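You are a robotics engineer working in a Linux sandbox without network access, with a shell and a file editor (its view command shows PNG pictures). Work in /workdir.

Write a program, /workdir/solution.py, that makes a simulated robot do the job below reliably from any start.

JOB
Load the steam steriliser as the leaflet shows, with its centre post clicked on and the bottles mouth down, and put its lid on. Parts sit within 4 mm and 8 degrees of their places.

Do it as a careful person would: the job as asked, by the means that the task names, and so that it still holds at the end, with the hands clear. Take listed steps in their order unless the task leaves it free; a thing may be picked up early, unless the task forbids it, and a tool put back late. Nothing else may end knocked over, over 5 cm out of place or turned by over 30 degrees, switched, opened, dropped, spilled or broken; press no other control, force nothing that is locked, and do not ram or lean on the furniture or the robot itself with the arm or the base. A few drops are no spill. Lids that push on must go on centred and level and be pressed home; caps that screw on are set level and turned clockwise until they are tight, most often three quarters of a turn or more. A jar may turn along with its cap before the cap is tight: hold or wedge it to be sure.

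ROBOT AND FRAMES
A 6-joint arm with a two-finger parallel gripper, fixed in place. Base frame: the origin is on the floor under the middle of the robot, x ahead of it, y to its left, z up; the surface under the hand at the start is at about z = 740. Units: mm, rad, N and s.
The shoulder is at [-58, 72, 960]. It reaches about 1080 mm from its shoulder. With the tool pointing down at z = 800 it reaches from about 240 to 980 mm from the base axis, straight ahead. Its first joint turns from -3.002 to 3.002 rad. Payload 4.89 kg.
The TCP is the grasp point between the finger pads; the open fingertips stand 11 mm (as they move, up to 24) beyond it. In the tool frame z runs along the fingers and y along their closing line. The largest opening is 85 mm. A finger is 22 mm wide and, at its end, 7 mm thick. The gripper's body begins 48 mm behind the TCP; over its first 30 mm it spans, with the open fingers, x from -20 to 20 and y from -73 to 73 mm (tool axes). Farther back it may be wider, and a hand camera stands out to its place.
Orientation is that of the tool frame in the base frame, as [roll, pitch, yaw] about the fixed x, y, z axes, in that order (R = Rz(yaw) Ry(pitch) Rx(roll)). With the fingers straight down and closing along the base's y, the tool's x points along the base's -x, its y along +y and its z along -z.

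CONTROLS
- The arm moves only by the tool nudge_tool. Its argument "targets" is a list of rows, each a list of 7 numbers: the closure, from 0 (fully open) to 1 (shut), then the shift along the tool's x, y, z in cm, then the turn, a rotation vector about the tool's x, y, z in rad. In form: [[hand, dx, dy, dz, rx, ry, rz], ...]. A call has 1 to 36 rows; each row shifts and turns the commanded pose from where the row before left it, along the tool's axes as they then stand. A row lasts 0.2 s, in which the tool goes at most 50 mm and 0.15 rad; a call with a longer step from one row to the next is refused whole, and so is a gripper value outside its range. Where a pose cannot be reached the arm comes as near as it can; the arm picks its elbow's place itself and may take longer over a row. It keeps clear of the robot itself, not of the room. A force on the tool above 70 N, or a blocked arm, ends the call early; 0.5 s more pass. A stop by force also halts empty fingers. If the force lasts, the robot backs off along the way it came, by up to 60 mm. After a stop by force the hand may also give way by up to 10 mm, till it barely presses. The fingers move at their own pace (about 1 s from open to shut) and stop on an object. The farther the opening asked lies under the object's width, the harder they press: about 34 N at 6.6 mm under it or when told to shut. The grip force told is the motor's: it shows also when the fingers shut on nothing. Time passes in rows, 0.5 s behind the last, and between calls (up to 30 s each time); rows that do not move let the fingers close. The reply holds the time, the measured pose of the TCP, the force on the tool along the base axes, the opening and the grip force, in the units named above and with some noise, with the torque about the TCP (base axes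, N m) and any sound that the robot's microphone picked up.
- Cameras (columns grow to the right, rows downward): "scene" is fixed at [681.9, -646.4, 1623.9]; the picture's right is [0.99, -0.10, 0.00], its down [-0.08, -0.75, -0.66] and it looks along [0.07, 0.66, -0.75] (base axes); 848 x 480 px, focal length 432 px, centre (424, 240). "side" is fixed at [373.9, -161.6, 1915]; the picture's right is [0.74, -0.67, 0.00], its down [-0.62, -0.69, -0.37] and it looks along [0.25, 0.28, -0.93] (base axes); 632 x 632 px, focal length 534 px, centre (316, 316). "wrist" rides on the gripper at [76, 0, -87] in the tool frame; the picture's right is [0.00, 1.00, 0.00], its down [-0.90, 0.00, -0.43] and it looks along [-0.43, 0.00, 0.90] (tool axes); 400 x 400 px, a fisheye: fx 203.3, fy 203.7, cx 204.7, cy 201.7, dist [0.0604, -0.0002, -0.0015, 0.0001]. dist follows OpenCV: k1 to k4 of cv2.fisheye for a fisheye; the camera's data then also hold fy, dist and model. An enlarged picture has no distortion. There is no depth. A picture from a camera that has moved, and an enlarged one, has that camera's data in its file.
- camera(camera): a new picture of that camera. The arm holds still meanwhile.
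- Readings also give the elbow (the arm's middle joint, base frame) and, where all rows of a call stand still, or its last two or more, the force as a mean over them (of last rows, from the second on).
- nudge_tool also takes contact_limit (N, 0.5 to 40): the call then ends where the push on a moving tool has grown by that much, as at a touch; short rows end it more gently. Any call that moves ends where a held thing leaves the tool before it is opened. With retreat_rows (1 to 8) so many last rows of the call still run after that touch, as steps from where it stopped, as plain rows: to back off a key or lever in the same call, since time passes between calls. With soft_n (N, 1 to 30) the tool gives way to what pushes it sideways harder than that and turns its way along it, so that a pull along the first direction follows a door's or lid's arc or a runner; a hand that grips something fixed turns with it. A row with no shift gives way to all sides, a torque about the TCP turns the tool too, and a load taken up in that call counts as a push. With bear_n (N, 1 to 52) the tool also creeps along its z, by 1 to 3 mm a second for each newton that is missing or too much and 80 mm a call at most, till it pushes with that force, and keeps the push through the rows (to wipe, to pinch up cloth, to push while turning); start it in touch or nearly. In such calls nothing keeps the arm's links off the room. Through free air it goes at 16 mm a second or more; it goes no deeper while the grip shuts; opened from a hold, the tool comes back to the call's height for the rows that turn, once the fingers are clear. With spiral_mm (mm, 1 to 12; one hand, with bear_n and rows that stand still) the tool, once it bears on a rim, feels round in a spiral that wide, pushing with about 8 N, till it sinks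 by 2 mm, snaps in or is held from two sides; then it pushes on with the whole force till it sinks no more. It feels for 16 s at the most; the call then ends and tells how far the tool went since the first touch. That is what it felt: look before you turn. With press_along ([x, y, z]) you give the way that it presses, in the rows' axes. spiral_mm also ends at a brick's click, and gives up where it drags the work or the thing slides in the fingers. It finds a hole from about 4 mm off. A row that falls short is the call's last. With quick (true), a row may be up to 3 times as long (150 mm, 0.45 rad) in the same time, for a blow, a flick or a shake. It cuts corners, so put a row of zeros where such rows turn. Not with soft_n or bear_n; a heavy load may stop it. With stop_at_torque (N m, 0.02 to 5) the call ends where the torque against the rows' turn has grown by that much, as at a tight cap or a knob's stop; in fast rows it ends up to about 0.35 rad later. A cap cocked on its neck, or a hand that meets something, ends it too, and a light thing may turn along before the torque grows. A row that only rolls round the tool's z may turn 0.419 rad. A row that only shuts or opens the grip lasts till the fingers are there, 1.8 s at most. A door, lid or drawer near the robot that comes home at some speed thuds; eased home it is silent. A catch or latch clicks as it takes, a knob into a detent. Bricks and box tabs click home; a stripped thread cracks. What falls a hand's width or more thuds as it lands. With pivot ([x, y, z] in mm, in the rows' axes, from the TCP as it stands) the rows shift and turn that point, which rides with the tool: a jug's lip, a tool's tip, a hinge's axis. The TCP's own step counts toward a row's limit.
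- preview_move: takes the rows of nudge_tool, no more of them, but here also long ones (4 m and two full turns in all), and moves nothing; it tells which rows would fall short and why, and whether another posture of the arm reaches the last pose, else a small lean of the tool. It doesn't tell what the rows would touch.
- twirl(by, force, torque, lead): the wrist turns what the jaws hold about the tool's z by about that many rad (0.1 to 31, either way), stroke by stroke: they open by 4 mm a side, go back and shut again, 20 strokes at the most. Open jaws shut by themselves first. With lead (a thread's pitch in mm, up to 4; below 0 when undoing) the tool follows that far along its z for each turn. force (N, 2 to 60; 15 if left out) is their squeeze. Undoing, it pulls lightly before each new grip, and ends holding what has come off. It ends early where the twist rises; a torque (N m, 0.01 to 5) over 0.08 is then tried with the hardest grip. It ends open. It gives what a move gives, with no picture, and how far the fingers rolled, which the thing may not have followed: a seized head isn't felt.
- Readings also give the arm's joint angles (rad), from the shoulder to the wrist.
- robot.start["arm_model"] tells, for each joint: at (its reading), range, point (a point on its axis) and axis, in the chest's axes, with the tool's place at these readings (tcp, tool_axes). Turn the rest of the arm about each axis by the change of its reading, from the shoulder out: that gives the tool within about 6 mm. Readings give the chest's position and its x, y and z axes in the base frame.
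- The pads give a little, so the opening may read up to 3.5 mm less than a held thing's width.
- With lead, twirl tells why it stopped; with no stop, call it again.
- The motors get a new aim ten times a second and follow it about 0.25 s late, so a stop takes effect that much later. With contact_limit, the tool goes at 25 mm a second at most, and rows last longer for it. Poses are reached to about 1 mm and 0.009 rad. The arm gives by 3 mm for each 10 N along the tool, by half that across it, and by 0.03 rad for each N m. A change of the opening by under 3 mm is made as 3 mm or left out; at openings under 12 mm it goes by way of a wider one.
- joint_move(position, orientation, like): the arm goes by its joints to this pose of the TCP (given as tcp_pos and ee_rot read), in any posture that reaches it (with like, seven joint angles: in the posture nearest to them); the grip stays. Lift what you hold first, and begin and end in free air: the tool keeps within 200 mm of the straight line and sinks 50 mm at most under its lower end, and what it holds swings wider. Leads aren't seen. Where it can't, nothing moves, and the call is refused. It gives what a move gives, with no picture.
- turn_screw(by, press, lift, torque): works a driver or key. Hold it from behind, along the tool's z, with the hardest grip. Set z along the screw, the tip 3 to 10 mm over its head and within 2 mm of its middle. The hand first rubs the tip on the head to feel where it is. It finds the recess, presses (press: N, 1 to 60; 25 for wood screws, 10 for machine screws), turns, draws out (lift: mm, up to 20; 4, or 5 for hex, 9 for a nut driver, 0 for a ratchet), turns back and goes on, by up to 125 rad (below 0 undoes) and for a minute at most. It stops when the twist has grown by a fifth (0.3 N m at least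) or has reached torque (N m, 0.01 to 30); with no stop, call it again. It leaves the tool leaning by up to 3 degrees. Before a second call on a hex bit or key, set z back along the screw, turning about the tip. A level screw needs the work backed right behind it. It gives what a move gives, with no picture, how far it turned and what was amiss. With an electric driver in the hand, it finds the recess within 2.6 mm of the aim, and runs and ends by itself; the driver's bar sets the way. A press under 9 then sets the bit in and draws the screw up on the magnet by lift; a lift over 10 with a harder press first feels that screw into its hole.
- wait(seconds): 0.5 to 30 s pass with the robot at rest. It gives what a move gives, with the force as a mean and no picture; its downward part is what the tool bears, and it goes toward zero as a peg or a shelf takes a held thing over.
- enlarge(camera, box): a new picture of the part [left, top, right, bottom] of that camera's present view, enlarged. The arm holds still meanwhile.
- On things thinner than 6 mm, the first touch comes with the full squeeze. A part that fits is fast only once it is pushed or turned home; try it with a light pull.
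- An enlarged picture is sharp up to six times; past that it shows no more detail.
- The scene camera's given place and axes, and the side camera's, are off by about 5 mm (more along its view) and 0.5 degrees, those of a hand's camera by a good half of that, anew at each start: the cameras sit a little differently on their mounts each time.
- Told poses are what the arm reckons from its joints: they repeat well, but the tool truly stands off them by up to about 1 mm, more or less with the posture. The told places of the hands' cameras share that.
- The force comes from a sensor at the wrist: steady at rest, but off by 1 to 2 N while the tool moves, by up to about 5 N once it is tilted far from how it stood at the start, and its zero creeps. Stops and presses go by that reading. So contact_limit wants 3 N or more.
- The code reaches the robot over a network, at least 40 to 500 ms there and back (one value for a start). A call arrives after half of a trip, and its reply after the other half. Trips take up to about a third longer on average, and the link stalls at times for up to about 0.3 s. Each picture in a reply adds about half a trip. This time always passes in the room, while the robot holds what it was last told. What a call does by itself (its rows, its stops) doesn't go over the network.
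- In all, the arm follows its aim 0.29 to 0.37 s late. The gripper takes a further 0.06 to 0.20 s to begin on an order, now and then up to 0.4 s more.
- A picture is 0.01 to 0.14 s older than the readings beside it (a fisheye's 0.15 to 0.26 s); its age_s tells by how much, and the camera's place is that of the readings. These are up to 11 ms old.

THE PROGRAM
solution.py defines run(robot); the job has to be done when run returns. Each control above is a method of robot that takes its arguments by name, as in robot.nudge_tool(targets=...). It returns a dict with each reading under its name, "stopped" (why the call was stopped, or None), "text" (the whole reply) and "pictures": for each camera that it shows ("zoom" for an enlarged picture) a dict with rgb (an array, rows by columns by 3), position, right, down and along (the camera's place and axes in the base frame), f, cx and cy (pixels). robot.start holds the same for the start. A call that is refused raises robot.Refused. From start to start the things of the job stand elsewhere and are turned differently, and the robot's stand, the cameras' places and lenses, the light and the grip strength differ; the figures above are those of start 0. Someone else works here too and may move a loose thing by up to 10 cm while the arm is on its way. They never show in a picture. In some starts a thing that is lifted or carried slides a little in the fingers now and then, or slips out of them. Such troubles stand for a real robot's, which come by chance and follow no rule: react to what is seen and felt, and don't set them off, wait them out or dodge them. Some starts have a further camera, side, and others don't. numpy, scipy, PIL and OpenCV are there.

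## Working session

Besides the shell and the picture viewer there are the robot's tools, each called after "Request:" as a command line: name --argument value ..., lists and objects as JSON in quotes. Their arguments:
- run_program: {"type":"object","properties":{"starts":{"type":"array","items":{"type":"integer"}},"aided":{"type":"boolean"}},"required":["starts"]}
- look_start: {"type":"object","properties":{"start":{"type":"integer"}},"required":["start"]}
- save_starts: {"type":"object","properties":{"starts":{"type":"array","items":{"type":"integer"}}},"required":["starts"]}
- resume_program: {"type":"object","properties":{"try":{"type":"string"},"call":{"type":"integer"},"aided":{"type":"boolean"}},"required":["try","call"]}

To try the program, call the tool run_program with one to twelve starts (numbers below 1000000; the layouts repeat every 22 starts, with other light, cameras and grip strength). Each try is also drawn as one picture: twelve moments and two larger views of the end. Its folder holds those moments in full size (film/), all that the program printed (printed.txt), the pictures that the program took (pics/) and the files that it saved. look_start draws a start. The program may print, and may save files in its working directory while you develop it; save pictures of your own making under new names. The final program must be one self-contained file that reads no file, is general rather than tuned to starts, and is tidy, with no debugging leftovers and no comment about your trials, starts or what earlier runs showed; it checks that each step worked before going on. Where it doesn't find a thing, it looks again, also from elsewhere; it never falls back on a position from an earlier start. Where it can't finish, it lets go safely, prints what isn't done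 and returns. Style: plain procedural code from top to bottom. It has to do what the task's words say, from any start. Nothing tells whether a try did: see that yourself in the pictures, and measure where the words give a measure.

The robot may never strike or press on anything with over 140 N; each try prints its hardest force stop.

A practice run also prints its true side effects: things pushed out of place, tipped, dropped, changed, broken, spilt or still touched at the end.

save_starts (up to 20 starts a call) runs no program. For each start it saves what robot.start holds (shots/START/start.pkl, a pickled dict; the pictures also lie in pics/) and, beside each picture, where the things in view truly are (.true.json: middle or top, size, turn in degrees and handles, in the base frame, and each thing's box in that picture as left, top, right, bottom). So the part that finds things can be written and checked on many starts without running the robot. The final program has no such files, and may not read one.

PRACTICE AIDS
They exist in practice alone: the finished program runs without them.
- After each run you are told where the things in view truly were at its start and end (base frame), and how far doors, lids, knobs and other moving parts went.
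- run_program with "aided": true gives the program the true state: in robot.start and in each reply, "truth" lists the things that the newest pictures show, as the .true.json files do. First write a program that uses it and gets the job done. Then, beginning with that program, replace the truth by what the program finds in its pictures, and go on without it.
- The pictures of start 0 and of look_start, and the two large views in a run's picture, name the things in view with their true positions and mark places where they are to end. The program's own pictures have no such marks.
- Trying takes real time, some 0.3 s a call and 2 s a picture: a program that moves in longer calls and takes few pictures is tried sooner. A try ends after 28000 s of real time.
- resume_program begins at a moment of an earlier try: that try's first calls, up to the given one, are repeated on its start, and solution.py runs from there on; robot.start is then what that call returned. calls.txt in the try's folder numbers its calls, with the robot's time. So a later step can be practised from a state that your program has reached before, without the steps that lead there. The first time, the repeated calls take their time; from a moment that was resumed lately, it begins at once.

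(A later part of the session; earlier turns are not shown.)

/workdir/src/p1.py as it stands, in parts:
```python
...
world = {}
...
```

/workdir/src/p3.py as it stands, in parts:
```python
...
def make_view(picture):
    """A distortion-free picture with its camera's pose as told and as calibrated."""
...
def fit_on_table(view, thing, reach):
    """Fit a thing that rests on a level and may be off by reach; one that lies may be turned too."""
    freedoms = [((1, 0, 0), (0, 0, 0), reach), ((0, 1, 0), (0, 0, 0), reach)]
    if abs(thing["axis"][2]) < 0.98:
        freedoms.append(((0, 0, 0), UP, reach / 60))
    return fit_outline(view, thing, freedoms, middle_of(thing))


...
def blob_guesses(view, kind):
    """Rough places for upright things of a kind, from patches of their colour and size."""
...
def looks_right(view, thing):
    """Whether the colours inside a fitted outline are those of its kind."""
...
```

```bash
cd /workdir && ls && wc src/* && cat src/p1.py
```

```text
cal0.npy
exp_lib.py
geo0.pkl
mont.py
overview.txt
pics
runs
shots
solution.py
src
start0
t1.py
t2.py
t3.py
t4.py
t5.py
t6.py
t7.py
tmp
vis0.py
  135   899  6003 src/p1.py
  418  2786 21774 src/p3.py
  553  3685 27777 total
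"""Load the steam steriliser as its leaflet shows, and put its lid on.

Order: rack, post, covers, bottles, deck, teats, rings, cup, soothers, lid.

Every part is a solid of revolution, found by fitting its outline to pictures of
the wrist camera. A thing is a dict with its kind, "pos" (the middle of its lower
end) and "axis". A hand pose is [x, y, z, yaw, tilt] with the jaws' closing line
level: the camera looks toward the yaw, and a positive tilt swings the fingers
that way. Units are mm, rad and N, in the base frame.
"""
import itertools

import cv2
import numpy as np
from scipy.optimize import least_squares
from scipy.spatial.transform import Rotation

# ---------------------------------------------------------------- the parts

TABLE = 740.0
UP = np.array([0.0, 0.0, 1.0])

# (radius, height) from the lower end to the upper one
PROFILE = {name: np.array(points, float) for name, points in {
    "base": [(0, 0), (99, 0), (108, 7), (108, 48), (106.5, 53), (99, 54), (98, 64), (96, 64),
             (95, 44), (0, 44)],
    "rack": [(0, 0), (93.5, 0), (93.5, 4), (0, 4)],
    "stub": [(0, 4), (9.7, 4), (9.7, 22.5), (7, 27.5), (0, 27.5)],
    "peg": [(0, 4), (16.3, 4), (16, 28), (7, 46), (0, 46)],
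    "mound": [(0, 4), (24.5, 4), (24.5, 9), (18, 16), (0, 16)],
    "deck": [(0, 0), (92.3, 0), (92.3, 8), (90, 8), (90, 4), (0, 4)],
    "hub": [(0, 4), (13, 4), (13, 31), (0, 31)],
    "plinth": [(0, 4), (18.5, 4), (18.5, 20), (9, 20), (9, 27), (5, 32), (0, 32)],
    "socket": [(0, 4), (16, 4), (16, 11), (0, 11)],
    "boss": [(0, 4), (16, 4), (14.5, 12), (9, 18.5), (0, 18.5)],
    "lid": [(0, 0), (104, 0), (99, 168), (90, 181), (0, 182)],
    "knob": [(0, 182), (16.6, 182), (16.6, 208), (15, 211), (0, 211)],
    "post": [(0, 0), (16, 0), (16, 3.5), (14, 7.5), (14, 28.5), (11, 36), (11, 104), (15, 110),
             (15, 113), (8, 114), (8, 147), (3.8, 155), (0, 155)],
    "cover": [(0, 0), (26.8, 0), (26.7, 15), (25.5, 28), (21.5, 39), (19, 42), (11, 46.5), (0, 47.5)],
    "bottle": [(0, 0), (19.8, 0), (19.8, 17), (26.8, 25), (26.8, 103), (25, 105.5), (0, 105.5)],
    "teat": [(0, 0), (19, 0), (19, 2.3), (14.6, 2.3), (14.6, 10), (12.6, 15.6), (6.8, 22.2),
             (4.9, 26.7), (5.7, 32.6), (4.1, 35.3), (0, 35.8)],
    "ring": [(0, 0), (26.5, 0), (26.5, 8.2), (24.1, 8.6), (24.1, 18), (22.8, 20.1), (0, 20.1)],
    "cup": [(0, 0), (19.4, 0), (19.4, 2), (18.2, 2), (14.9, 36.7), (0, 36.7)],
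    "soother": [(0, 0), (11, 0), (11, 9), (21, 9.5), (21, 11.5), (11.5, 12.5), (11.5, 18), (5.8, 18),
                (5, 26.5), (7.4, 35.5), (5.5, 41), (0, 42.5)],
}.items()}

# What stands on the trays: the middle piece, and the stations by their angle in degrees
MIDDLE = {"rack": "stub", "deck": "hub", "lid": "knob"}
STATION_RADIUS = 61.0
STATIONS = {
    "rack": {"peg": (90, 210, 330), "mound": (30, 150, 270)},
    "deck": {"plinth": (90, 210, 330), "socket": (30, 150), "boss": (270,)},
}
PLATE = 4.0
HOLES = np.array([(r * np.cos(a), r * np.sin(a), PLATE) for r, angles in (
    (26.0, range(0, 360, 30)), (36.1, range(30, 390, 60)), (79.1, range(30, 390, 60)),
    (84.1, range(22, 382, 60)), (84.1, range(38, 398, 60))) for a in np.radians(angles)])
LEAFLET_HALF_WIDTH, LEAFLET_DEPTH, LEAFLET_HEIGHT = 210.0, 156.0, 252.0

COUNT = {"base": 1, "rack": 1, "deck": 1, "lid": 1, "post": 1, "cover": 3, "bottle": 3,
         "teat": 3, "ring": 3, "cup": 1, "soother": 2}
COLOUR = {"base": "white", "rack": "teal", "deck": "teal", "lid": "teal", "post": "white",
          "cover": "green", "bottle": "white", "teat": "yellow", "ring": "green",
          "cup": "purple", "soother": "yellow"}

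# The robot, its latest reading, the camera's mount and all that has been found
world = {}


def unit(v):
    v = np.asarray(v, float)
    return v / (np.linalg.norm(v, axis=-1, keepdims=True) + 1e-12)


def heading(angle):
    return np.stack([np.cos(angle), np.sin(angle), np.zeros_like(angle)], -1)


def wrap(angle, period=2 * np.pi):
    return (angle + period / 2) % period - period / 2


def level_distance(a, b):
    return float(np.hypot(a[0] - b[0], a[1] - b[1]))


def station(tray, degrees):
    return tray["pos"] + STATION_RADIUS * heading(tray["yaw"] + np.radians(degrees))


def solids(thing):
    """The (profile name, position) of each round piece that a thing is made of."""
    kind = thing["kind"]
    pieces = [(kind, thing["pos"])]
    if kind in MIDDLE:
        pieces.append((MIDDLE[kind], thing["pos"]))
    if "yaw" in thing:
        pieces += [(name, station(thing, a)) for name, angles in STATIONS[kind].items() for a in angles]
    return pieces


def within(profile, r, z):
    """Whether the points (r, z) lie inside a profile."""
    inside = np.zeros(np.shape(r), bool)
    for (r0, z0), (r1, z1) in zip(profile[:-1], profile[1:]):
        if z0 != z1:
            inside ^= ((z0 <= z) != (z1 <= z)) & (r < r0 + (z - z0) * (r1 - r0) / (z1 - z0))
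    return inside


def solid_distance(name, pos, axis, points):
    """Distance of points from a round piece; below zero inside it."""
    profile = PROFILE[name]
    z = (points - pos) @ axis
    r = np.linalg.norm(points - pos - z[:, None] * axis, axis=1)
    step = np.diff(profile, axis=0)
    offset = np.stack([r, z], 1)[:, None] - profile[:-1]
    along = np.clip((offset * step).sum(2) / (step ** 2).sum(1), 0, 1)
    distance = np.linalg.norm(offset - along[..., None] * step, axis=2).min(1)
    return np.where(within(profile, r, z), -distance, distance)


def leaflet_distance(points):
    """Distance of points from the wedge that the standing leaflet fills."""
    foot, back = world["leaflet"]
    offset = points - foot
    depth, height = offset @ back, offset[:, 2]
    face = unit([-LEAFLET_HEIGHT, LEAFLET_DEPTH])
    front = np.max([depth * face[0] + height * face[1], -depth, height - LEAFLET_HEIGHT], 0)
    beside = np.abs(offset @ np.cross(UP, back)) - LEAFLET_HALF_WIDTH
    return np.where((front > 0) & (beside > 0), np.hypot(front, beside), np.maximum(front, beside))
```

```bash
cd /workdir && cat src/p3.py && cat t7.py && cat exp_lib.py
```

```text
# ---------------------------------------------------------------- pictures

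def make_view(picture):
    """A distortion-free picture with its camera's pose as told and as calibrated."""
    axes = Rotation.from_matrix([picture["right"], picture["down"], picture["along"]]).as_matrix()
    view = {"rgb": cv2.GaussianBlur(picture["rgb"].astype(np.float32), (0, 0), 0.7),
            "told": (np.array(picture["position"], float), axes), "f": picture["f"],
            "centre": np.array([picture["cx"], picture["cy"]])}
    return corrected(view, world["mount error"])


def corrected(view, error):
    eye, axes = view["told"]
    return {**view, "eye": eye + error[3:] @ axes, "axes": Rotation.from_rotvec(error[:3]).as_matrix() @ axes}


def project(view, points):
    local = (points - view["eye"]) @ view["axes"].T
    return view["centre"] + view["f"] * local[..., :2] / np.maximum(local[..., 2:], 1)


def on_level(view, pixels, z):
    """Where the rays through pixels meet the height z."""
    flat = (np.asarray(pixels, float) - view["centre"]) / view["f"]
    rays = np.concatenate([flat, np.ones_like(flat[..., :1])], -1) @ view["axes"]
    return view["eye"] + rays * (z - view["eye"][2]) / np.minimum(rays[..., 2:], -1e-3)


def in_picture(view, pixels):
    return ((pixels > 2) & (pixels < np.array(view["rgb"].shape[1::-1]) - 3)).all(-1)


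def sample(image, pixels):
    grid = pixels.reshape(-1, pixels.shape[-2], 2).astype(np.float32)
    values = cv2.remap(image, grid[..., 0], grid[..., 1], cv2.INTER_LINEAR, borderMode=cv2.BORDER_REPLICATE)
    return values.reshape(pixels.shape[:-1] + image.shape[2:])


def shade(rgb, colour):
    """How much of a colour the pixels hold."""
    r, g, b = np.moveaxis(rgb, -1, 0)
    if colour == "teal":
        return np.minimum(g, b) - r
    if colour == "green":
        return g - np.maximum(r, b)
    if colour == "yellow":
        return np.minimum(r, g) - b
    if colour == "purple":
        return np.minimum(r, b) - g
    return np.minimum(np.minimum(r, g), b)


def tint(rgb, colour):
    """The same, free of brightness."""
    return shade(rgb, colour) / (rgb.max(-1) + 15)


def from_above(view, centre, z, half, step):
    """The picture as laid out on the height z, and the place of each of its pixels."""
    ticks = np.arange(-half, half + step / 2, step)
    x, y = np.meshgrid(centre[0] + ticks, centre[1] + ticks)
    places = np.stack([x, y, np.full_like(x, z)], -1)
    pixels = project(view, places)
    return sample(view["rgb"], pixels), places, in_picture(view, pixels)


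def outline(name, pos, axis, eye):
    """Points on the outer outline of a round piece as seen from eye, and their normals."""
    profile = PROFILE[name]
    size = max(2 * profile[:, 0].max(), np.ptp(profile[:, 1]))
    spacing = size / 40
    height = (eye - pos) @ axis
    toward = eye - pos - height * axis + 1e-6
    away = np.linalg.norm(toward)
    frame = np.array([toward / away, np.cross(axis, toward / away), axis])
    step = np.diff(profile, axis=0)
    normal = unit(np.c_[step[:, 1], -step[:, 0]])
    level = normal[:, 1] * height - (normal * profile[:-1]).sum(1)
    found = []
    for i in range(len(step)):
        if abs(level[i]) < abs(normal[i, 0] * away):
            angle = np.arccos(-level[i] / (normal[i, 0] * away))
            count = int(np.linalg.norm(step[i]) / spacing) + 1
            found += [(side * angle, *(profile[i] + step[i] * (k + 0.5) / count), *normal[i])
                      for k in range(count) for side in (-1, 1)]
        if i and step[i - 1, 0] * step[i, 1] > step[i - 1, 1] * step[i, 0]:
            angles = np.linspace(0, 2 * np.pi, 2 * int(np.pi * profile[i, 0] / spacing) + 4, endpoint=False)
            below, above = (normal[j, 0] * away * np.cos(angles) + level[j] for j in (i - 1, i))
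            found += [(angle, *profile[i], *(abs(b) * normal[i - 1] + abs(a) * normal[i]))
                      for angle, a, b in zip(angles, below, above) if a * b < 0]
    angle, r, z, outward, upward = np.array(found).T
    points = r[:, None] * heading(angle) + z[:, None] * UP
    normals = unit(outward[:, None] * heading(angle) + upward[:, None] * UP)
    sight = unit([away, 0, height] - points)[:, None] * np.linspace(-size, size, 100)[:, None]
    sight += (points + 0.3 * normals)[:, None]
    outer = ~within(profile, np.hypot(sight[..., 0], sight[..., 1]), sight[..., 2]).any(1)
    return pos + points[outer] @ frame, normals[outer] @ frame


def behind_hand(view, points):
    """Which points the hand hides from the camera."""
    if "hand" not in view:
        return np.zeros(len(points), bool)
    centres, radii = view["hand"]
    length = np.linalg.norm(points - view["eye"], axis=1, keepdims=True)
    rays = (points - view["eye"]) / length
    along = np.clip(rays @ (centres - view["eye"]).T, 0, length)
    nearest = view["eye"] + rays[:, None] * along[..., None]
    return (np.linalg.norm(nearest - centres, axis=2) < radii + 1.5).any(1)


def edges_near(view, image, points, normals, reach):
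    """For each outline point: the image normal, the way in pixels to the best edge, its step."""
    pixels = project(view, points)
    outward = unit(project(view, points + 0.5 * normals) - pixels)
    ticks = np.arange(-reach - 1.5, reach + 1.6, 0.5)
    values = sample(image, pixels[:, None] + outward[:, None] * ticks[:, None])
    steps, ticks = values[:, :-4] - values[:, 4:], ticks[2:-2]
    best = 1 + np.argmax((steps * np.exp(-0.5 * (ticks / reach) ** 2))[:, 1:-1], 1)
    before, peak, after = (steps[np.arange(len(best)), best + k] for k in (-1, 0, 1))
    offset = ticks[best] + np.clip(0.25 * (before - after) / np.minimum(before - 2 * peak + after, -1e-6), -1, 1)
    return outward, offset, peak


def fit_outline(view, thing, freedoms, pivot=None, outline_of=None):
    """Fit a thing's outline to a view.

    Each freedom is (shift, turn, range): a way in which the thing may be off, about the
    pivot, and by how much. Returns the fitted thing with its "support", the share of its
    visible outline that lies on an edge, and "seen", the share that is visible.
    """
    name = "knob" if thing["kind"] == "lid" else thing["kind"]
    outline_of = outline_of or (lambda pos, axis: outline(name, pos, axis, view["eye"]))
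    image = shade(view["rgb"], COLOUR[thing["kind"]])
    pos, axis = thing["pos"], thing["axis"]
    pivot = pos if pivot is None else pivot
    shifts, turns, ranges = (np.array(column, float) for column in zip(*freedoms))
    total = np.zeros(len(ranges))
    scale = view["f"] / np.linalg.norm(pos + axis * PROFILE[name][:, 1].mean() - view["eye"])
    fine = max(1.2, 0.5 * scale)
    for reach in (0, 0, 3 * fine, 2 * fine, 1.5 * fine, None):
        points, normals = outline_of(pos, axis)
        visible = in_picture(view, project(view, points)) & ~behind_hand(view, points)
        if visible.sum() < 15:
            return {**thing, "support": 0.0, "seen": 0.0}
        points, normals = points[visible], normals[visible]
        motions = shifts[:, None] + np.cross(turns[:, None], points - pivot)
        outward, offset, strength = edges_near(view, image, points, normals, reach or 2 * fine)
        if reach is None:
            break
        if reach == 0:
            span = ranges / 4 if total.any() else ranges
            change = best_overlay(view, image, points, outward, motions, span, scale) + 1e-9
        else:
            slopes = ((project(view, points + 1e-3 * motions) - project(view, points)) * outward).sum(2).T * 1e3
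            trust = np.clip(strength / (0.6 * np.percentile(strength, 75) + 1e-6), 0, 1)
            change = np.zeros(len(ranges))
            for _ in range(5):
                weight = trust / (1 + ((offset - slopes @ change) / (0.4 * reach)) ** 2) ** 2 / fine ** 2
                change = np.linalg.solve(slopes.T * weight @ slopes + np.diag(20 / ranges ** 2),
                                         slopes.T @ (weight * offset) - 20 * total / ranges ** 2)
        total += change
        turn = Rotation.from_rotvec(change @ turns)
        pos, axis = pivot + turn.apply(pos - pivot) + change @ shifts, turn.apply(axis)
        pivot = pivot + change @ shifts
    light = np.median(sample(view["rgb"], project(view, points)).max(1))
    on_edge = (np.abs(offset) < fine) & (strength > max(0.03 * light, 0.12 * np.percentile(strength, 75)))
    return {**thing, "pos": pos, "axis": axis, "support": float(on_edge.mean()), "seen": float(visible.mean())}


def best_overlay(view, image, points, outward, motions, span, scale):
    """The mix of motions, tried on a grid, that lays most outline points on edges."""
    ticks = np.linspace(-1, 1, (21, 21, 11, 7, 5)[len(span) - 1])
    grid = np.array(list(itertools.product(ticks, repeat=len(span)))) * span
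    width = max(1.2, 0.6 * scale * span[0] * (ticks[1] - ticks[0]))
    pixels = project(view, points + np.einsum("gk,kpx->gpx", grid, motions))
    steps = sample(image, pixels - width * outward) - sample(image, pixels + width * outward)
    score = np.tanh(steps / (0.3 * np.percentile(np.abs(steps), 95) + 1)).mean(1)
    return grid[np.argmax(score - 0.02 * ((grid / span) ** 2).sum(1))]


def fit_on_table(view, thing, reach):
    """Fit a thing that rests on a level and may be off by reach; one that lies may be turned too."""
    freedoms = [((1, 0, 0), (0, 0, 0), reach), ((0, 1, 0), (0, 0, 0), reach)]
    if abs(thing["axis"][2]) < 0.98:
        freedoms.append(((0, 0, 0), UP, reach / 60))
    return fit_outline(view, thing, freedoms, middle_of(thing))


def middle_of(thing):
    name = "knob" if thing["kind"] == "lid" else thing["kind"]
    return thing["pos"] + thing["axis"] * (PROFILE[name][0, 1] + PROFILE[name][-1, 1]) / 2


# ---------------------------------------------------------------- the trays and their holes

def hole_places(view, tray):
    """The places of the small round spots on a tray's plate."""
    image, places, seen = from_above(view, tray["pos"], tray["pos"][2] + PLATE, 110, 0.5)
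    radius = np.hypot(*np.mgrid[-10:11, -10:11]) * 0.5
    disc, rim = (mask.astype(np.float32) / mask.sum() for mask in (radius < 2.2, (radius > 3.4) & (radius < 4.6)))
    around = cv2.filter2D(image, -1, rim)
    spread = np.sqrt(np.maximum(cv2.filter2D(image ** 2, -1, rim) - around ** 2, 0).sum(2))
    contrast = np.linalg.norm(cv2.filter2D(image, -1, disc) - around, axis=2)
    score = (contrast - 1.5 * spread) * (tint(around, "teal") > 0.12) * seen
    peaks = (score > 0.06 * around.max(2) + 2) & (score == cv2.dilate(score, np.ones((11, 11), np.uint8)))
    found = []
    for row, col in np.argwhere(peaks[10:-10, 10:-10]) + 10:
        patch = np.s_[row - 10:row + 11, col - 10:col + 11]
        weight = np.linalg.norm(image[patch] - around[row, col], axis=2) / contrast[row, col]
        weight = np.clip(weight - 0.3, 0, 0.4) * (radius < 3.8)
        found.append((places[patch] * weight[..., None]).sum((0, 1)) / weight.sum())
    return np.array(found).reshape(-1, 3)


def tray_holes(pos, yaw):
    return pos + Rotation.from_rotvec(yaw * UP).apply(HOLES)


def fit_holes(view, tray, reach):
    """Fit a tray's place, and its yaw to the nearest sixth of a turn, to its holes; None if too few show."""
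    spots = hole_places(view, tray)
    if len(spots) < 5:
        return None
    best = (0, None, None)
    for yaw in tray.get("yaw", 0.0) + np.radians(np.arange(-30, 30, 1.5)):
        centres = (spots[:, None] - tray_holes(np.zeros(3), yaw)).reshape(-1, 3)[:, :2]
        centres = centres[np.linalg.norm(centres - tray["pos"][:2], axis=1) < reach]
        if len(centres):
            votes = np.exp(-((centres[:, None] - centres) ** 2).sum(2) / 3).sum(1)
            votes -= 0.5 * abs(yaw - tray.get("yaw", yaw))
            if votes.max() > best[0]:
                best = (votes.max(), np.r_[centres[votes.argmax()], tray["pos"][2]], yaw)
    votes, pos, yaw = best
    if votes < 4:
        return None
    for gate in (2.5, 1.5, 1.2):
        distance = np.linalg.norm(spots[:, None] - tray_holes(pos, yaw), axis=2)
        matched = distance.min(1) < gate
        if matched.sum() < 5:
            return None
        index, points = distance.argmin(1)[matched], spots[matched]
        model, seen = (p[:, 0] + 1j * p[:, 1] for p in (HOLES[index], points))
        yaw += wrap(np.angle(((seen - seen.mean()) * (model - model.mean()).conj()).sum()) - yaw)
        centre = seen.mean() - model.mean() * np.exp(1j * yaw)
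        pos = np.array([centre.real, centre.imag, pos[2]])
    return {**tray, "pos": pos, "yaw": yaw, "holes": (index, project(view, points))}


def station_match(view, tray):
    """How well the rims of a bare tray's stations lie on edges."""
    rims = {"peg": [(7, 46)], "mound": [(18, 16)], "plinth": [(18.5, 20)],
            "socket": [(13, 11), (16, 11)], "boss": [(9, 18.5)]}
    image = np.log(view["rgb"].mean(2) + 10)
    around = heading(np.linspace(0, 2 * np.pi, 40, endpoint=False))
    scores = []
    for name, pos in solids(tray)[2:]:
        for r, z in rims[name]:
            inner, outer = (sample(image, project(view, pos + z * UP + (r + d) * around)) for d in (-0.8, 0.8))
            scores.append(np.minimum(np.abs(inner - outer), 0.1).mean())
    return np.mean(scores)


def fit_bare_tray(view, tray, reach):
    """Fit a tray with nothing on it, and tell the rack from the deck and which way it is turned."""
    found = fit_holes(view, {key: tray[key] for key in ("kind", "pos", "axis")}, reach)
    if found is None or len(found["holes"][0]) < 10:
        return None
    choices = [{**found, "kind": kind, "yaw": found["yaw"] + k * np.pi / 3}
               for kind, turns in (("rack", 2), ("deck", 6)) for k in range(turns)]
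    return fit_holes(view, max(choices, key=lambda choice: station_match(view, choice)), 3)


# ---------------------------------------------------------------- finding things

def disc(diameter):
    side = int(max(diameter, 1)) | 1
    return cv2.getStructuringElement(cv2.MORPH_ELLIPSE, (side, side))


def upright(kind, x, y, z=TABLE):
    return {"kind": kind, "pos": np.array([x, y, z], float), "axis": UP}


def blob_guesses(view, kind):
    """Rough places for upright things of a kind, from patches of their colour and size."""
    name = "knob" if kind == "lid" else kind
    width = 2 * PROFILE[name][:, 0].max()
    z = TABLE + {"bottle": 100, "base": 55}.get(kind, PROFILE[name][[0, -1], 1].mean())
    scale = view["f"] / np.linalg.norm(on_level(view, (200, 200), z) - view["eye"])
    if COLOUR[kind] == "white":
        grey = shade(view["rgb"], "white")
        ground = cv2.morphologyEx(grey, cv2.MORPH_OPEN, np.ones((int(1.7 * width * scale) | 1,) * 2, np.uint8))
        masks = [cv2.morphologyEx((grey > ratio * ground + 4).astype(np.uint8), cv2.MORPH_OPEN, disc(0.55 * width * scale))
                 for ratio in (1.25, 1.6, 2.2)]
    else:
        strength = tint(view["rgb"], COLOUR[kind])
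        floor = {"teal": 0.15, "green": 0.08, "yellow": 0.16, "purple": 0.06}[COLOUR[kind]]
        masks = [(strength > floor * factor).astype(np.uint8) for factor in (1, 1.7)]
    guesses = []
    for mask in masks:
        for contour in cv2.findContours(mask, cv2.RETR_EXTERNAL, cv2.CHAIN_APPROX_NONE)[0]:
            if len(contour) < 12:
                continue
            shape = cv2.moments(cv2.convexHull(on_level(view, contour[:, 0], z)[:, :2].astype(np.float32)))
            if 0.4 < shape["m00"] / (np.pi * width ** 2 / 4) < (3.5 if kind == "lid" else 2.4):
                guess = upright(kind, shape["m10"] / shape["m00"], shape["m01"] / shape["m00"])
                if all(level_distance(guess["pos"], other["pos"]) > 8 for other in guesses):
                    guesses.append(guess)
    return guesses


def post_guesses(view):
    """Rough places for the lying post, from bright bars that are dark on both sides."""
    image, places, seen = from_above(view, on_level(view, (200, 200), TABLE), TABLE + 15, 450, 3)
    grey = np.log(shade(image, "white") + 10)
    along, across = np.meshgrid(np.linspace(-45, 45, 7), (-21, 0, 21))
    rows, cols = np.nonzero(seen & (grey > cv2.blur(grey, (21, 21)) + 0.25))
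    if not len(rows):
        return []
    angles = np.radians(np.arange(0, 180, 6))
    scores = []
    for angle in angles:
        offsets = (along.reshape(-1, 1) * heading(angle) + across.reshape(-1, 1) * heading(angle + np.pi / 2))[:, :2] / 3
        values = sample(grey, np.c_[cols, rows][None] + offsets[:, None]).reshape(3, 7, -1)
        scores.append(np.sort(values[1] - np.maximum(values[0], values[2]), 0)[:4].mean(0))
    scores = np.array(scores)
    guesses = []
    while scores.max() > 0.4 and len(guesses) < 12:
        turn, spot = np.unravel_index(scores.argmax(), scores.shape)
        centre = places[rows[spot], cols[spot]]
        for axis in (heading(angles[turn]), -heading(angles[turn])):
            guesses += [{"kind": "post", "pos": centre + UP - axis * length, "axis": unit(axis - 0.009 * UP)}
                        for length in (55, 75, 95)]
        scores[:, np.linalg.norm(places[rows, cols] - centre, axis=1) < 80] = 0
    return guesses


def looks_right(view, thing):
    """Whether the colours inside a fitted outline are those of its kind."""
    kind = thing["kind"]
    points, _ = outline("knob" if kind == "lid" else kind, thing["pos"], thing["axis"], view["eye"])
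    rim, centre = project(view, points), project(view, middle_of(thing))
    inside = sample(view["rgb"], np.concatenate([centre + (rim - centre) * k for k in (0.85, 0.7, 0.5)]))
    outside = sample(view["rgb"], centre + (rim - centre) * 1.25)
    strength = np.percentile(tint(inside, COLOUR[kind]), 70)
    if COLOUR[kind] == "white":
        brighter = np.median(shade(inside, "white")) / np.median(shade(outside, "white") + 1)
        neutral = max(np.median(tint(inside, colour)) for colour in ("green", "teal", "purple")) < 0.06
        return neutral and brighter > (1.1 if kind == "bottle" else 1.5)
    if COLOUR[kind] == "green":
        top = project(view, thing["pos"] + 20 * thing["axis"])[None]
        hollow = sample(view["rgb"], top)[0, 1] < 0.6 * np.percentile(inside[:, 1], 70)
        return strength > 0.1 and hollow == (kind == "ring")
    if COLOUR[kind] == "yellow":
        return strength > 0.17 and (strength > 0.55) == (kind == "soother")
    return strength > (0.15 if COLOUR[kind] == "teal" else 0.06)


def sightings(view, kind):
    """The things of a kind that a view shows."""
    found = []
    for guess in post_guesses(view) if kind == "post" else blob_guesses(view, kind):
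        if np.linalg.norm(guess["pos"][:2]) > 1400:
            continue
        thing = fit_on_table(view, guess, 15)
        if thing["support"] > 0.6 and thing["seen"] > 0.6 and looks_right(view, thing):
            found.append({**thing, "range": np.linalg.norm(thing["pos"] - view["eye"])})
    found.sort(key=lambda thing: -thing["support"])
    return [thing for i, thing in enumerate(found)
            if all(level_distance(middle_of(thing), middle_of(other)) > 35 for other in found[:i])]


def find_leaflet(views, base):
    """The middle of the leaflet's lower edge and the direction behind it; None if it doesn't show."""
    width = np.linspace(-1, 1, 15)[:, None] * (LEAFLET_HALF_WIDTH - 8)
    slope = unit([0, LEAFLET_DEPTH, LEAFLET_HEIGHT])
    across = np.array([1.0, 0, 0])
    rim = [width * across] + [side * LEAFLET_HALF_WIDTH * across + np.linspace(15, 100, 4)[:, None] * slope for side in (-1, 1)]
    inward = np.repeat([slope, across, -across], [len(part) for part in rim], 0)
    rim = np.concatenate(rim)
    greys = [np.log(cv2.dilate(shade(view["rgb"], "white"), disc(3)) + 10) for view in views]
    best, spans = np.r_[base["pos"][:2], np.arctan2(base["pos"][1], base["pos"][0])], np.array([600, 600, 1.5])
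    for counts, margin in (((41, 41, 31), 25), ((11, 11, 11), 8), ((9, 9, 9), 4)):
        grid = best + np.array(list(itertools.product(*(np.linspace(-1, 1, n) for n in counts)))) * spans
        grid = grid[((grid[:, :2] - base["pos"][:2]) * heading(grid[:, 2])[:, :2]).sum(1) > 100]
        back = heading(grid[:, 2])
        frames = np.stack([np.cross(back, UP), back, np.broadcast_to(UP, back.shape)], 1)
        foot = np.c_[grid[:, :2], np.full(len(grid), TABLE)][:, None]
        inner, outer = (foot + (rim + side * margin * inward) @ frames for side in (1, -1))
        total, count = 0, 1e-3
        for view, grey in zip(views, greys):
            a, b = project(view, inner), project(view, outer)
            seen = in_picture(view, a) & in_picture(view, b)
            total, count = total + np.clip(sample(grey, a) - sample(grey, b), -0.7, 0.7) * seen, count + seen
        score = (total / count).mean(1)
        best, spans = grid[score.argmax()], 3 * spans / (np.array(counts) - 1)
    return (np.r_[best[:2], TABLE], heading(best[2])) if score.max() > 0.35 else None


def recognise(views, kinds):
    """The things of these kinds that the views show, the surest first."""
    groups = []
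    for kind, view in itertools.product(kinds, views):
        for thing in sightings(view, kind):
            if world["leaflet"] and leaflet_distance(middle_of(thing)[None])[0] < 0:
                continue
            thing["weight"] = (thing["support"] - 0.5) ** 2 * thing["seen"] * 500 / thing["range"]
            for group in groups:
                if group[0]["kind"] == kind and level_distance(middle_of(group[0]), middle_of(thing)) < 30:
                    group.append(thing)
                    break
            else:
                groups.append([thing])
    groups.sort(key=lambda group: -sum(thing["weight"] for thing in group))
    return [max(group, key=lambda thing: thing["weight"]) for group in groups]

import pickle, json, time, sys
exec(open('src/p1.py').read()+open('src/p3.py').read())
for s in (1,3,5,7,13,16):
    world.update({'mount error':np.zeros(6),'leaflet':None})
    L=pickle.load(open(f'runs/007_start{s}/log.pkl','rb')); V=[make_view(l[2]) for l in L[:8]]
    T={}
    for c in ('scene','side'):
        for t in json.load(open(f'shots/{s}/pics/000_{c}.true.json'))['things']: T[tuple(t['centre'])]=t['name']
    t0=time.time(); base=recognise(V,['base']); t1=time.time()
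    world['leaflet']=find_leaflet(V,base[0]); print('start',s,world['leaflet'] and (world['leaflet'][0].round(),np.degrees(np.arctan2(*world['leaflet'][1][1::-1])).round()),round(t1-t0,1),round(time.time()-t1,1))
    for k in COUNT:
        if k=='deck': continue
        out=[]; t0=time.time()
        for th in recognise(V,[k]):
            d=[level_distance(c,th['pos']) for c,n in T.items() if k in n.split() [-1:] or (k=='rack' and 'deck' in n)]
            out.append((f'{min(d):.0f}' if d else str(th['pos'][:2].round().astype(int).tolist())+(str(th['axis'].round(1)) if k=='post' else ''))+f"/{th['support']:.2f}")
        print('  ',k,' '.join(out),f'({time.time()-t0:.1f}s)',end=';')
    print()
import numpy as np, pickle, time, cv2
from scipy.spatial.transform import Rotation as Ro
S={}
def down(yaw,tilt=0):
    # camera looks toward azimuth yaw; tilt>0 swings the fingers toward that azimuth
    return Ro.from_euler('z',yaw).as_matrix()@Ro.from_euler('y',-tilt).as_matrix()@np.diag([-1.,1,-1])
def pose(r): return np.array(r['tcp_pos']),Ro.from_euler('xyz',r['ee_rot']).as_matrix()
def yawtilt(R):
    y=R[:,1]; yaw=np.arctan2(-y[0],y[1]); f=np.array([np.cos(yaw),np.sin(yaw),0]); return yaw,np.arctan2(R[:,2]@f,-R[2,2])
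def go(robot,p1,yaw,tilt=0,hand=0,**k):
    p,R=pose(S['r']); p1=np.array(p1,float)
    y0,t0=yawtilt(R); a=np.arctan2(p[1],p[0]); y0=(y0-a+np.pi)%(2*np.pi)-np.pi+a
    n=int(max(np.ceil(np.linalg.norm(p1-p)/45),np.ceil(np.hypot(yaw-y0,tilt-t0)/0.13),1))
    rows=[]; Ri=R
    for i in range(1,n+1):
        Rn=down(y0+(yaw-y0)*i/n,t0+(tilt-t0)*i/n)
        rows.append([hand,*(Ri.T@(p1-p)/n/10),*Ro.from_matrix(Ri.T@Rn).as_rotvec()]); Ri=Rn
    rows+= [[hand,0,0,0,0,0,0]]*2
    while rows:
        r=robot.nudge_tool(targets=[[float(a) for a in q] for q in rows[:36]],**k); S['r']=r; rows=rows[36:]
    p,R=pose(r)
    if r['stopped'] or np.linalg.norm(p-p1)>2: print('short',p1,p,r['stopped'])
    return r
def fish(pic,d):
    x,y,z=d; th=np.arctan2(np.hypot(x,y),z); k=pic['dist']; td=th*(1+k[0]*th**2+k[1]*th**4+k[2]*th**6+k[3]*th**8)
    return pic['cx']+pic['f']*td*x/np.hypot(x,y), pic['cy']+pic['fy']*td*y/np.hypot(x,y)
def zoom(robot,P,rad,tag):
    p,R=pose(S['r']); w=robot.start['pictures']['wrist']; p0,R0=pose(robot.start)
    M=np.array([w['right'],w['down'],w['along']])@R0; c=R0.T@(w['position']-p0)
    d=M@(R.T@(np.array(P)-p)-c); u,v=fish(w,d+1e-6); h=max(34,205*np.arcsin(min(rad/np.linalg.norm(d),.9)))
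    u=np.clip(u,h,400-h); v=np.clip(v,h,400-h)
    z=robot.enlarge(camera='wrist',box=[int(u-h),int(v-h),int(u+h),int(v+h)])
    S.setdefault('log',[]).append((tag,np.array(P),z['pictures']['zoom'],S['r']['tcp_pos'],S['r']['ee_rot']))
def look(robot,P,D,el,az,rad,tag):
    el=np.radians(el); az=np.radians(az); tilt=np.pi/2-el-0.446
    cam=np.array(P)+D*np.array([-np.cos(el)*np.cos(az),-np.cos(el)*np.sin(az),np.sin(el)])
    tcp=cam-down(az,tilt)@[76.5,0,-87]
    p,R=pose(S['r'])
    if np.linalg.norm(p[:2]-tcp[:2])>30:
        go(robot,[p[0],p[1],max(p[2],960)],*S.get('yt',(0,0))); go(robot,[tcp[0],tcp[1],max(tcp[2],960)],az,tilt)
    go(robot,tcp,az,tilt); S['yt']=(az,tilt)
    zoom(robot,P,rad,tag)
```

View /workdir/start0/pics/000_scene.png

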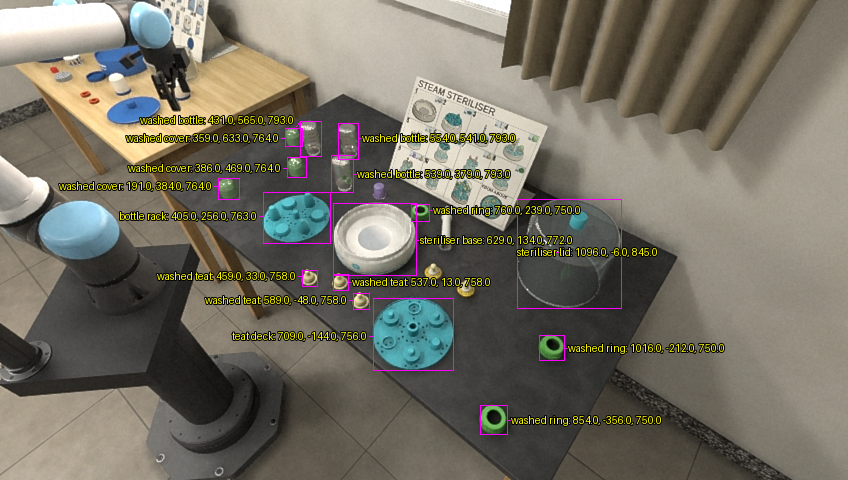

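```bash
cd /workdir && cat mont.py; cat solution.py; ls runs runs/007_start1; cat > t8.py <<'E'
import pickle, json, time, sys
exec(open('src/p1.py').read()+open('src/p3.py').read())
s=int(sys.argv[1])
world.update({'mount error':np.zeros(6),'leaflet':None})
L=pickle.load(open(f'runs/007_start{s}/log.pkl','rb')); V=[make_view(l[2]) for l in L[:8]]
ims=[l[2]['rgb'] for l in L[:8]]
print([i.shape for i in ims],[v['f'] for v in V],V[0]['centre'])
cv2.imwrite('tmp/s.png',np.vstack([np.hstack(ims[:4]),np.hstack(ims[4:])])[...,::-1])
for i,v in enumerate(V):
    for g in blob_guesses(v,'base'):
        t=fit_on_table(v,g,15); print(i,g['pos'].round(),t['pos'].round(),t['support'],t['seen'],t['seen']>0 and looks_right(v,t))
E
python3 t8.py 1
```

```text
import sys, cv2, numpy as np
def mont(files, out, cols=3, size=None):
    ims=[cv2.imread(f) if isinstance(f,str) else f for f in files]
    if size: ims=[cv2.resize(i,(size,int(size*i.shape[0]/i.shape[1])),interpolation=cv2.INTER_AREA if size<i.shape[1] else cv2.INTER_CUBIC) for i in ims]
    h=max(i.shape[0] for i in ims); w=max(i.shape[1] for i in ims)
    rows=(len(ims)+cols-1)//cols
    M=np.zeros((rows*h,cols*w,3),np.uint8)
    for k,i in enumerate(ims):
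        M[k//cols*h:k//cols*h+i.shape[0],k%cols*w:k%cols*w+i.shape[1]]=i
    cv2.imwrite(out,M)
if __name__=="__main__":
    mont(sys.argv[4:],sys.argv[1],int(sys.argv[2]),int(sys.argv[3]) or None)
import numpy as np, pickle, time, cv2
from scipy.spatial.transform import Rotation as Ro
S={}
def down(yaw,tilt=0):
    # camera looks toward azimuth yaw; tilt>0 swings the fingers toward that azimuth
    return Ro.from_euler('z',yaw).as_matrix()@Ro.from_euler('y',-tilt).as_matrix()@np.diag([-1.,1,-1])
def pose(r): return np.array(r['tcp_pos']),Ro.from_euler('xyz',r['ee_rot']).as_matrix()
def yawtilt(R):
    y=R[:,1]; yaw=np.arctan2(-y[0],y[1]); f=np.array([np.cos(yaw),np.sin(yaw),0]); return yaw,np.arctan2(R[:,2]@f,-R[2,2])
def go(robot,p1,yaw,tilt=0,hand=0,**k):
    p,R=pose(S['r']); p1=np.array(p1,float)
    y0,t0=yawtilt(R); a=np.arctan2(p[1],p[0]); y0=(y0-a+np.pi)%(2*np.pi)-np.pi+a
    n=int(max(np.ceil(np.linalg.norm(p1-p)/45),np.ceil(np.hypot(yaw-y0,tilt-t0)/0.13),1))
    rows=[]; Ri=R
    for i in range(1,n+1):
        Rn=down(y0+(yaw-y0)*i/n,t0+(tilt-t0)*i/n)
        rows.append([hand,*(Ri.T@(p1-p)/n/10),*Ro.from_matrix(Ri.T@Rn).as_rotvec()]); Ri=Rn
    rows+= [[hand,0,0,0,0,0,0]]*2
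    while rows:
        r=robot.nudge_tool(targets=[[float(a) for a in q] for q in rows[:36]],**k); S['r']=r; rows=rows[36:]
    p,R=pose(r)
    if r['stopped'] or np.linalg.norm(p-p1)>2: print('short',p1,p,r['stopped'])
    return r
def fish(pic,d):
    x,y,z=d; th=np.arctan2(np.hypot(x,y),z); k=pic['dist']; td=th*(1+k[0]*th**2+k[1]*th**4+k[2]*th**6+k[3]*th**8)
    return pic['cx']+pic['f']*td*x/np.hypot(x,y), pic['cy']+pic['fy']*td*y/np.hypot(x,y)
def zoom(robot,P,rad,tag):
    p,R=pose(S['r']); w=robot.start['pictures']['wrist']; p0,R0=pose(robot.start)
    M=np.array([w['right'],w['down'],w['along']])@R0; c=R0.T@(w['position']-p0)
    d=M@(R.T@(np.array(P)-p)-c); u,v=fish(w,d+1e-6); h=max(34,205*np.arcsin(min(rad/np.linalg.norm(d),.9)))
    u=np.clip(u,h,400-h); v=np.clip(v,h,400-h)
    z=robot.enlarge(camera='wrist',box=[int(u-h),int(v-h),int(u+h),int(v+h)])
    S.setdefault('log',[]).append((tag,np.array(P),z['pictures']['zoom'],S['r']['tcp_pos'],S['r']['ee_rot']))
def look(robot,P,D,el,az,rad,tag):
    el=np.radians(el); az=np.radians(az); tilt=np.pi/2-el-0.446
    cam=np.array(P)+D*np.array([-np.cos(el)*np.cos(az),-np.cos(el)*np.sin(az),np.sin(el)])
    tcp=cam-down(az,tilt)@[76.5,0,-87]
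    p,R=pose(S['r'])
    if np.linalg.norm(p[:2]-tcp[:2])>30:
        go(robot,[p[0],p[1],max(p[2],960)],*S.get('yt',(0,0))); go(robot,[tcp[0],tcp[1],max(tcp[2],960)],az,tilt)
    go(robot,tcp,az,tilt); S['yt']=(az,tilt)
    zoom(robot,P,rad,tag)
def run(robot):
    S['r']=robot.start; log=[]
    th=robot.start['truth']; th=th['things'] if isinstance(th,dict) else th
    b=[t for t in th if t['name']=='steriliser base'][0]['centre']; b0=np.arctan2(b[1],b[0]-60)
    p,R=pose(S['r']); go(robot,[p[0],p[1],1200],0)
    for r,tilt,azs in ((400,0,(-35,5,45)),(660,0.25,(52,29,6,-17,-40))):
        for a in azs:
            a=b0+np.radians(a)
            go(robot,[60+r*np.cos(a),r*np.sin(a),1230],a,tilt)
            z=robot.enlarge(camera='wrist',box=[110,70,300,260]); log.append(('survey',0,z['pictures']['zoom'],S['r']['tcp_pos'],S['r']['ee_rot']))
    for k in ('washed bottle','washed cover','steriliser lid'):
      for t in [t for t in th if t['name']==k][:2]:
        c=np.array(t['centre']); a=np.arctan2(c[1],c[0]-60)
        if 'lid' in k:
            go(robot,[800,0,1100],0); go(robot,c+[-150*np.cos(a),-150*np.sin(a),180],a+2.7,-1.0); zoom(robot,c+[0,0,90],130,'lid')
        else:
            p,R=pose(S['r']); go(robot,[p[0],p[1],1050],*yawtilt(R)); go(robot,[c[0],c[1],1050],a); go(robot,c+[0,0,110],a); zoom(robot,c,90,k)
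    if abs(b[0]-596)<1:
        go(robot,[800,0,1100],0); go(robot,[330,-10+420,1000],0.7)
        for hand in (0,0.35,0.6,0.8):
            P=[330,400]
            go(robot,P+[772],0.7,0,hand); robot.nudge_tool(targets=[[hand,0,0,0,0,0,0]]*3)
            r=robot.nudge_tool(targets=[[hand,0,0,0.1,0,0,0]]*30,contact_limit=4); print(hand,r['text'][:330].replace('\n','; '))
            r=robot.wait(seconds=0.5); print('  wait',r['tcp_pos'],r['mean force'])
            r=robot.nudge_tool(targets=[[hand,0,0,0.2,0,0,0]]+[[hand,0,0,0,0,0,0]]*3); print('  +2',r['tcp_pos'],r['mean force'])
            r=robot.nudge_tool(targets=[[hand,0,0,0,0,0,0]]*3); print('  +0',r['tcp_pos'],r['mean force'])
            r=robot.nudge_tool(targets=[[hand,0,0,-2,0,0,0]]+[[hand,0,0,0,0,0,0]]*3); print('  -20',r['tcp_pos'],r['mean force']); S['r']=r
        print(robot.preview_move(targets=[[0,-5,0,0,0,0,0]]))
    pickle.dump(log+S['log'],open('log.pkl','wb'))
runs:
003_start0
004_start0
005_start0
006_start0
007_start1
007_start13
007_start16
007_start3
007_start5
007_start7

runs/007_start1:
calls.txt
film
film.png
log.pkl
pics
printed.txt
solution.py
[(400, 400, 3), (400, 400, 3), (400, 400, 3), (400, 400, 3), (400, 400, 3), (400, 400, 3), (400, 400, 3), (400, 400, 3)] [352.0, 352.0, 352.0, 352.0, 352.0, 352.0, 352.0, 352.0] [199.  283.3]
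0 [ 675. -468.  740.] [ 683. -455.  740.] 0.16071428571428573 0.6627218934911243 True
0 [ 239. -327.  740.] [ 232. -336.  740.] 0.058823529411764705 0.5821917808219178 False
0 [889. -54. 740.] [887. -57. 740.] 0.2153846153846154 0.39634146341463417 False
0 [475. -22. 740.] [475. -26. 740.] 0.14383561643835616 1.0 False
1 [848. -29. 740.] [851. -21. 740.] 0.23148148148148148 0.631578947368421 False
1 [765. 301. 740.] [765. 298. 740.] 0.17699115044247787 0.6686390532544378 False
2 [342. 101. 740.] [348. 105. 740.] 0.11538461538461539 0.5342465753424658 False
3 [825. 743. 740.] [823. 741. 740.] 0.13636363636363635 0.6790123456790124 False
3 [ 259. 1042.  740.] [ 263. 1042.  740.] 0.1320754716981132 0.654320987654321 False
5 [721.  31. 740.] [724.  34. 740.] 0.4090909090909091 0.6027397260273972 False
5 [700.  38. 740.] [701.  33. 740.] 0.2625 0.547945205479452 False
6 [1203.  227.  740.] [1200.  230.  740.] 0.1368421052631579 0.5864197530864198 False
6 [793. 107. 740.] [783. 111. 740.] 0.20754716981132076 0.6928104575163399 False
6 [ 765. -289.  740.] [ 775. -293.  740.] 0.2727272727272727 0.8098159509202454 False
7 [ 827. -204.  740.] [ 834. -195.  740.] 0.28448275862068967 0.6863905325443787 False
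7 [ 732. -158.  740.] [ 737. -152.  740.] 0.20833333333333334 0.5 False
```

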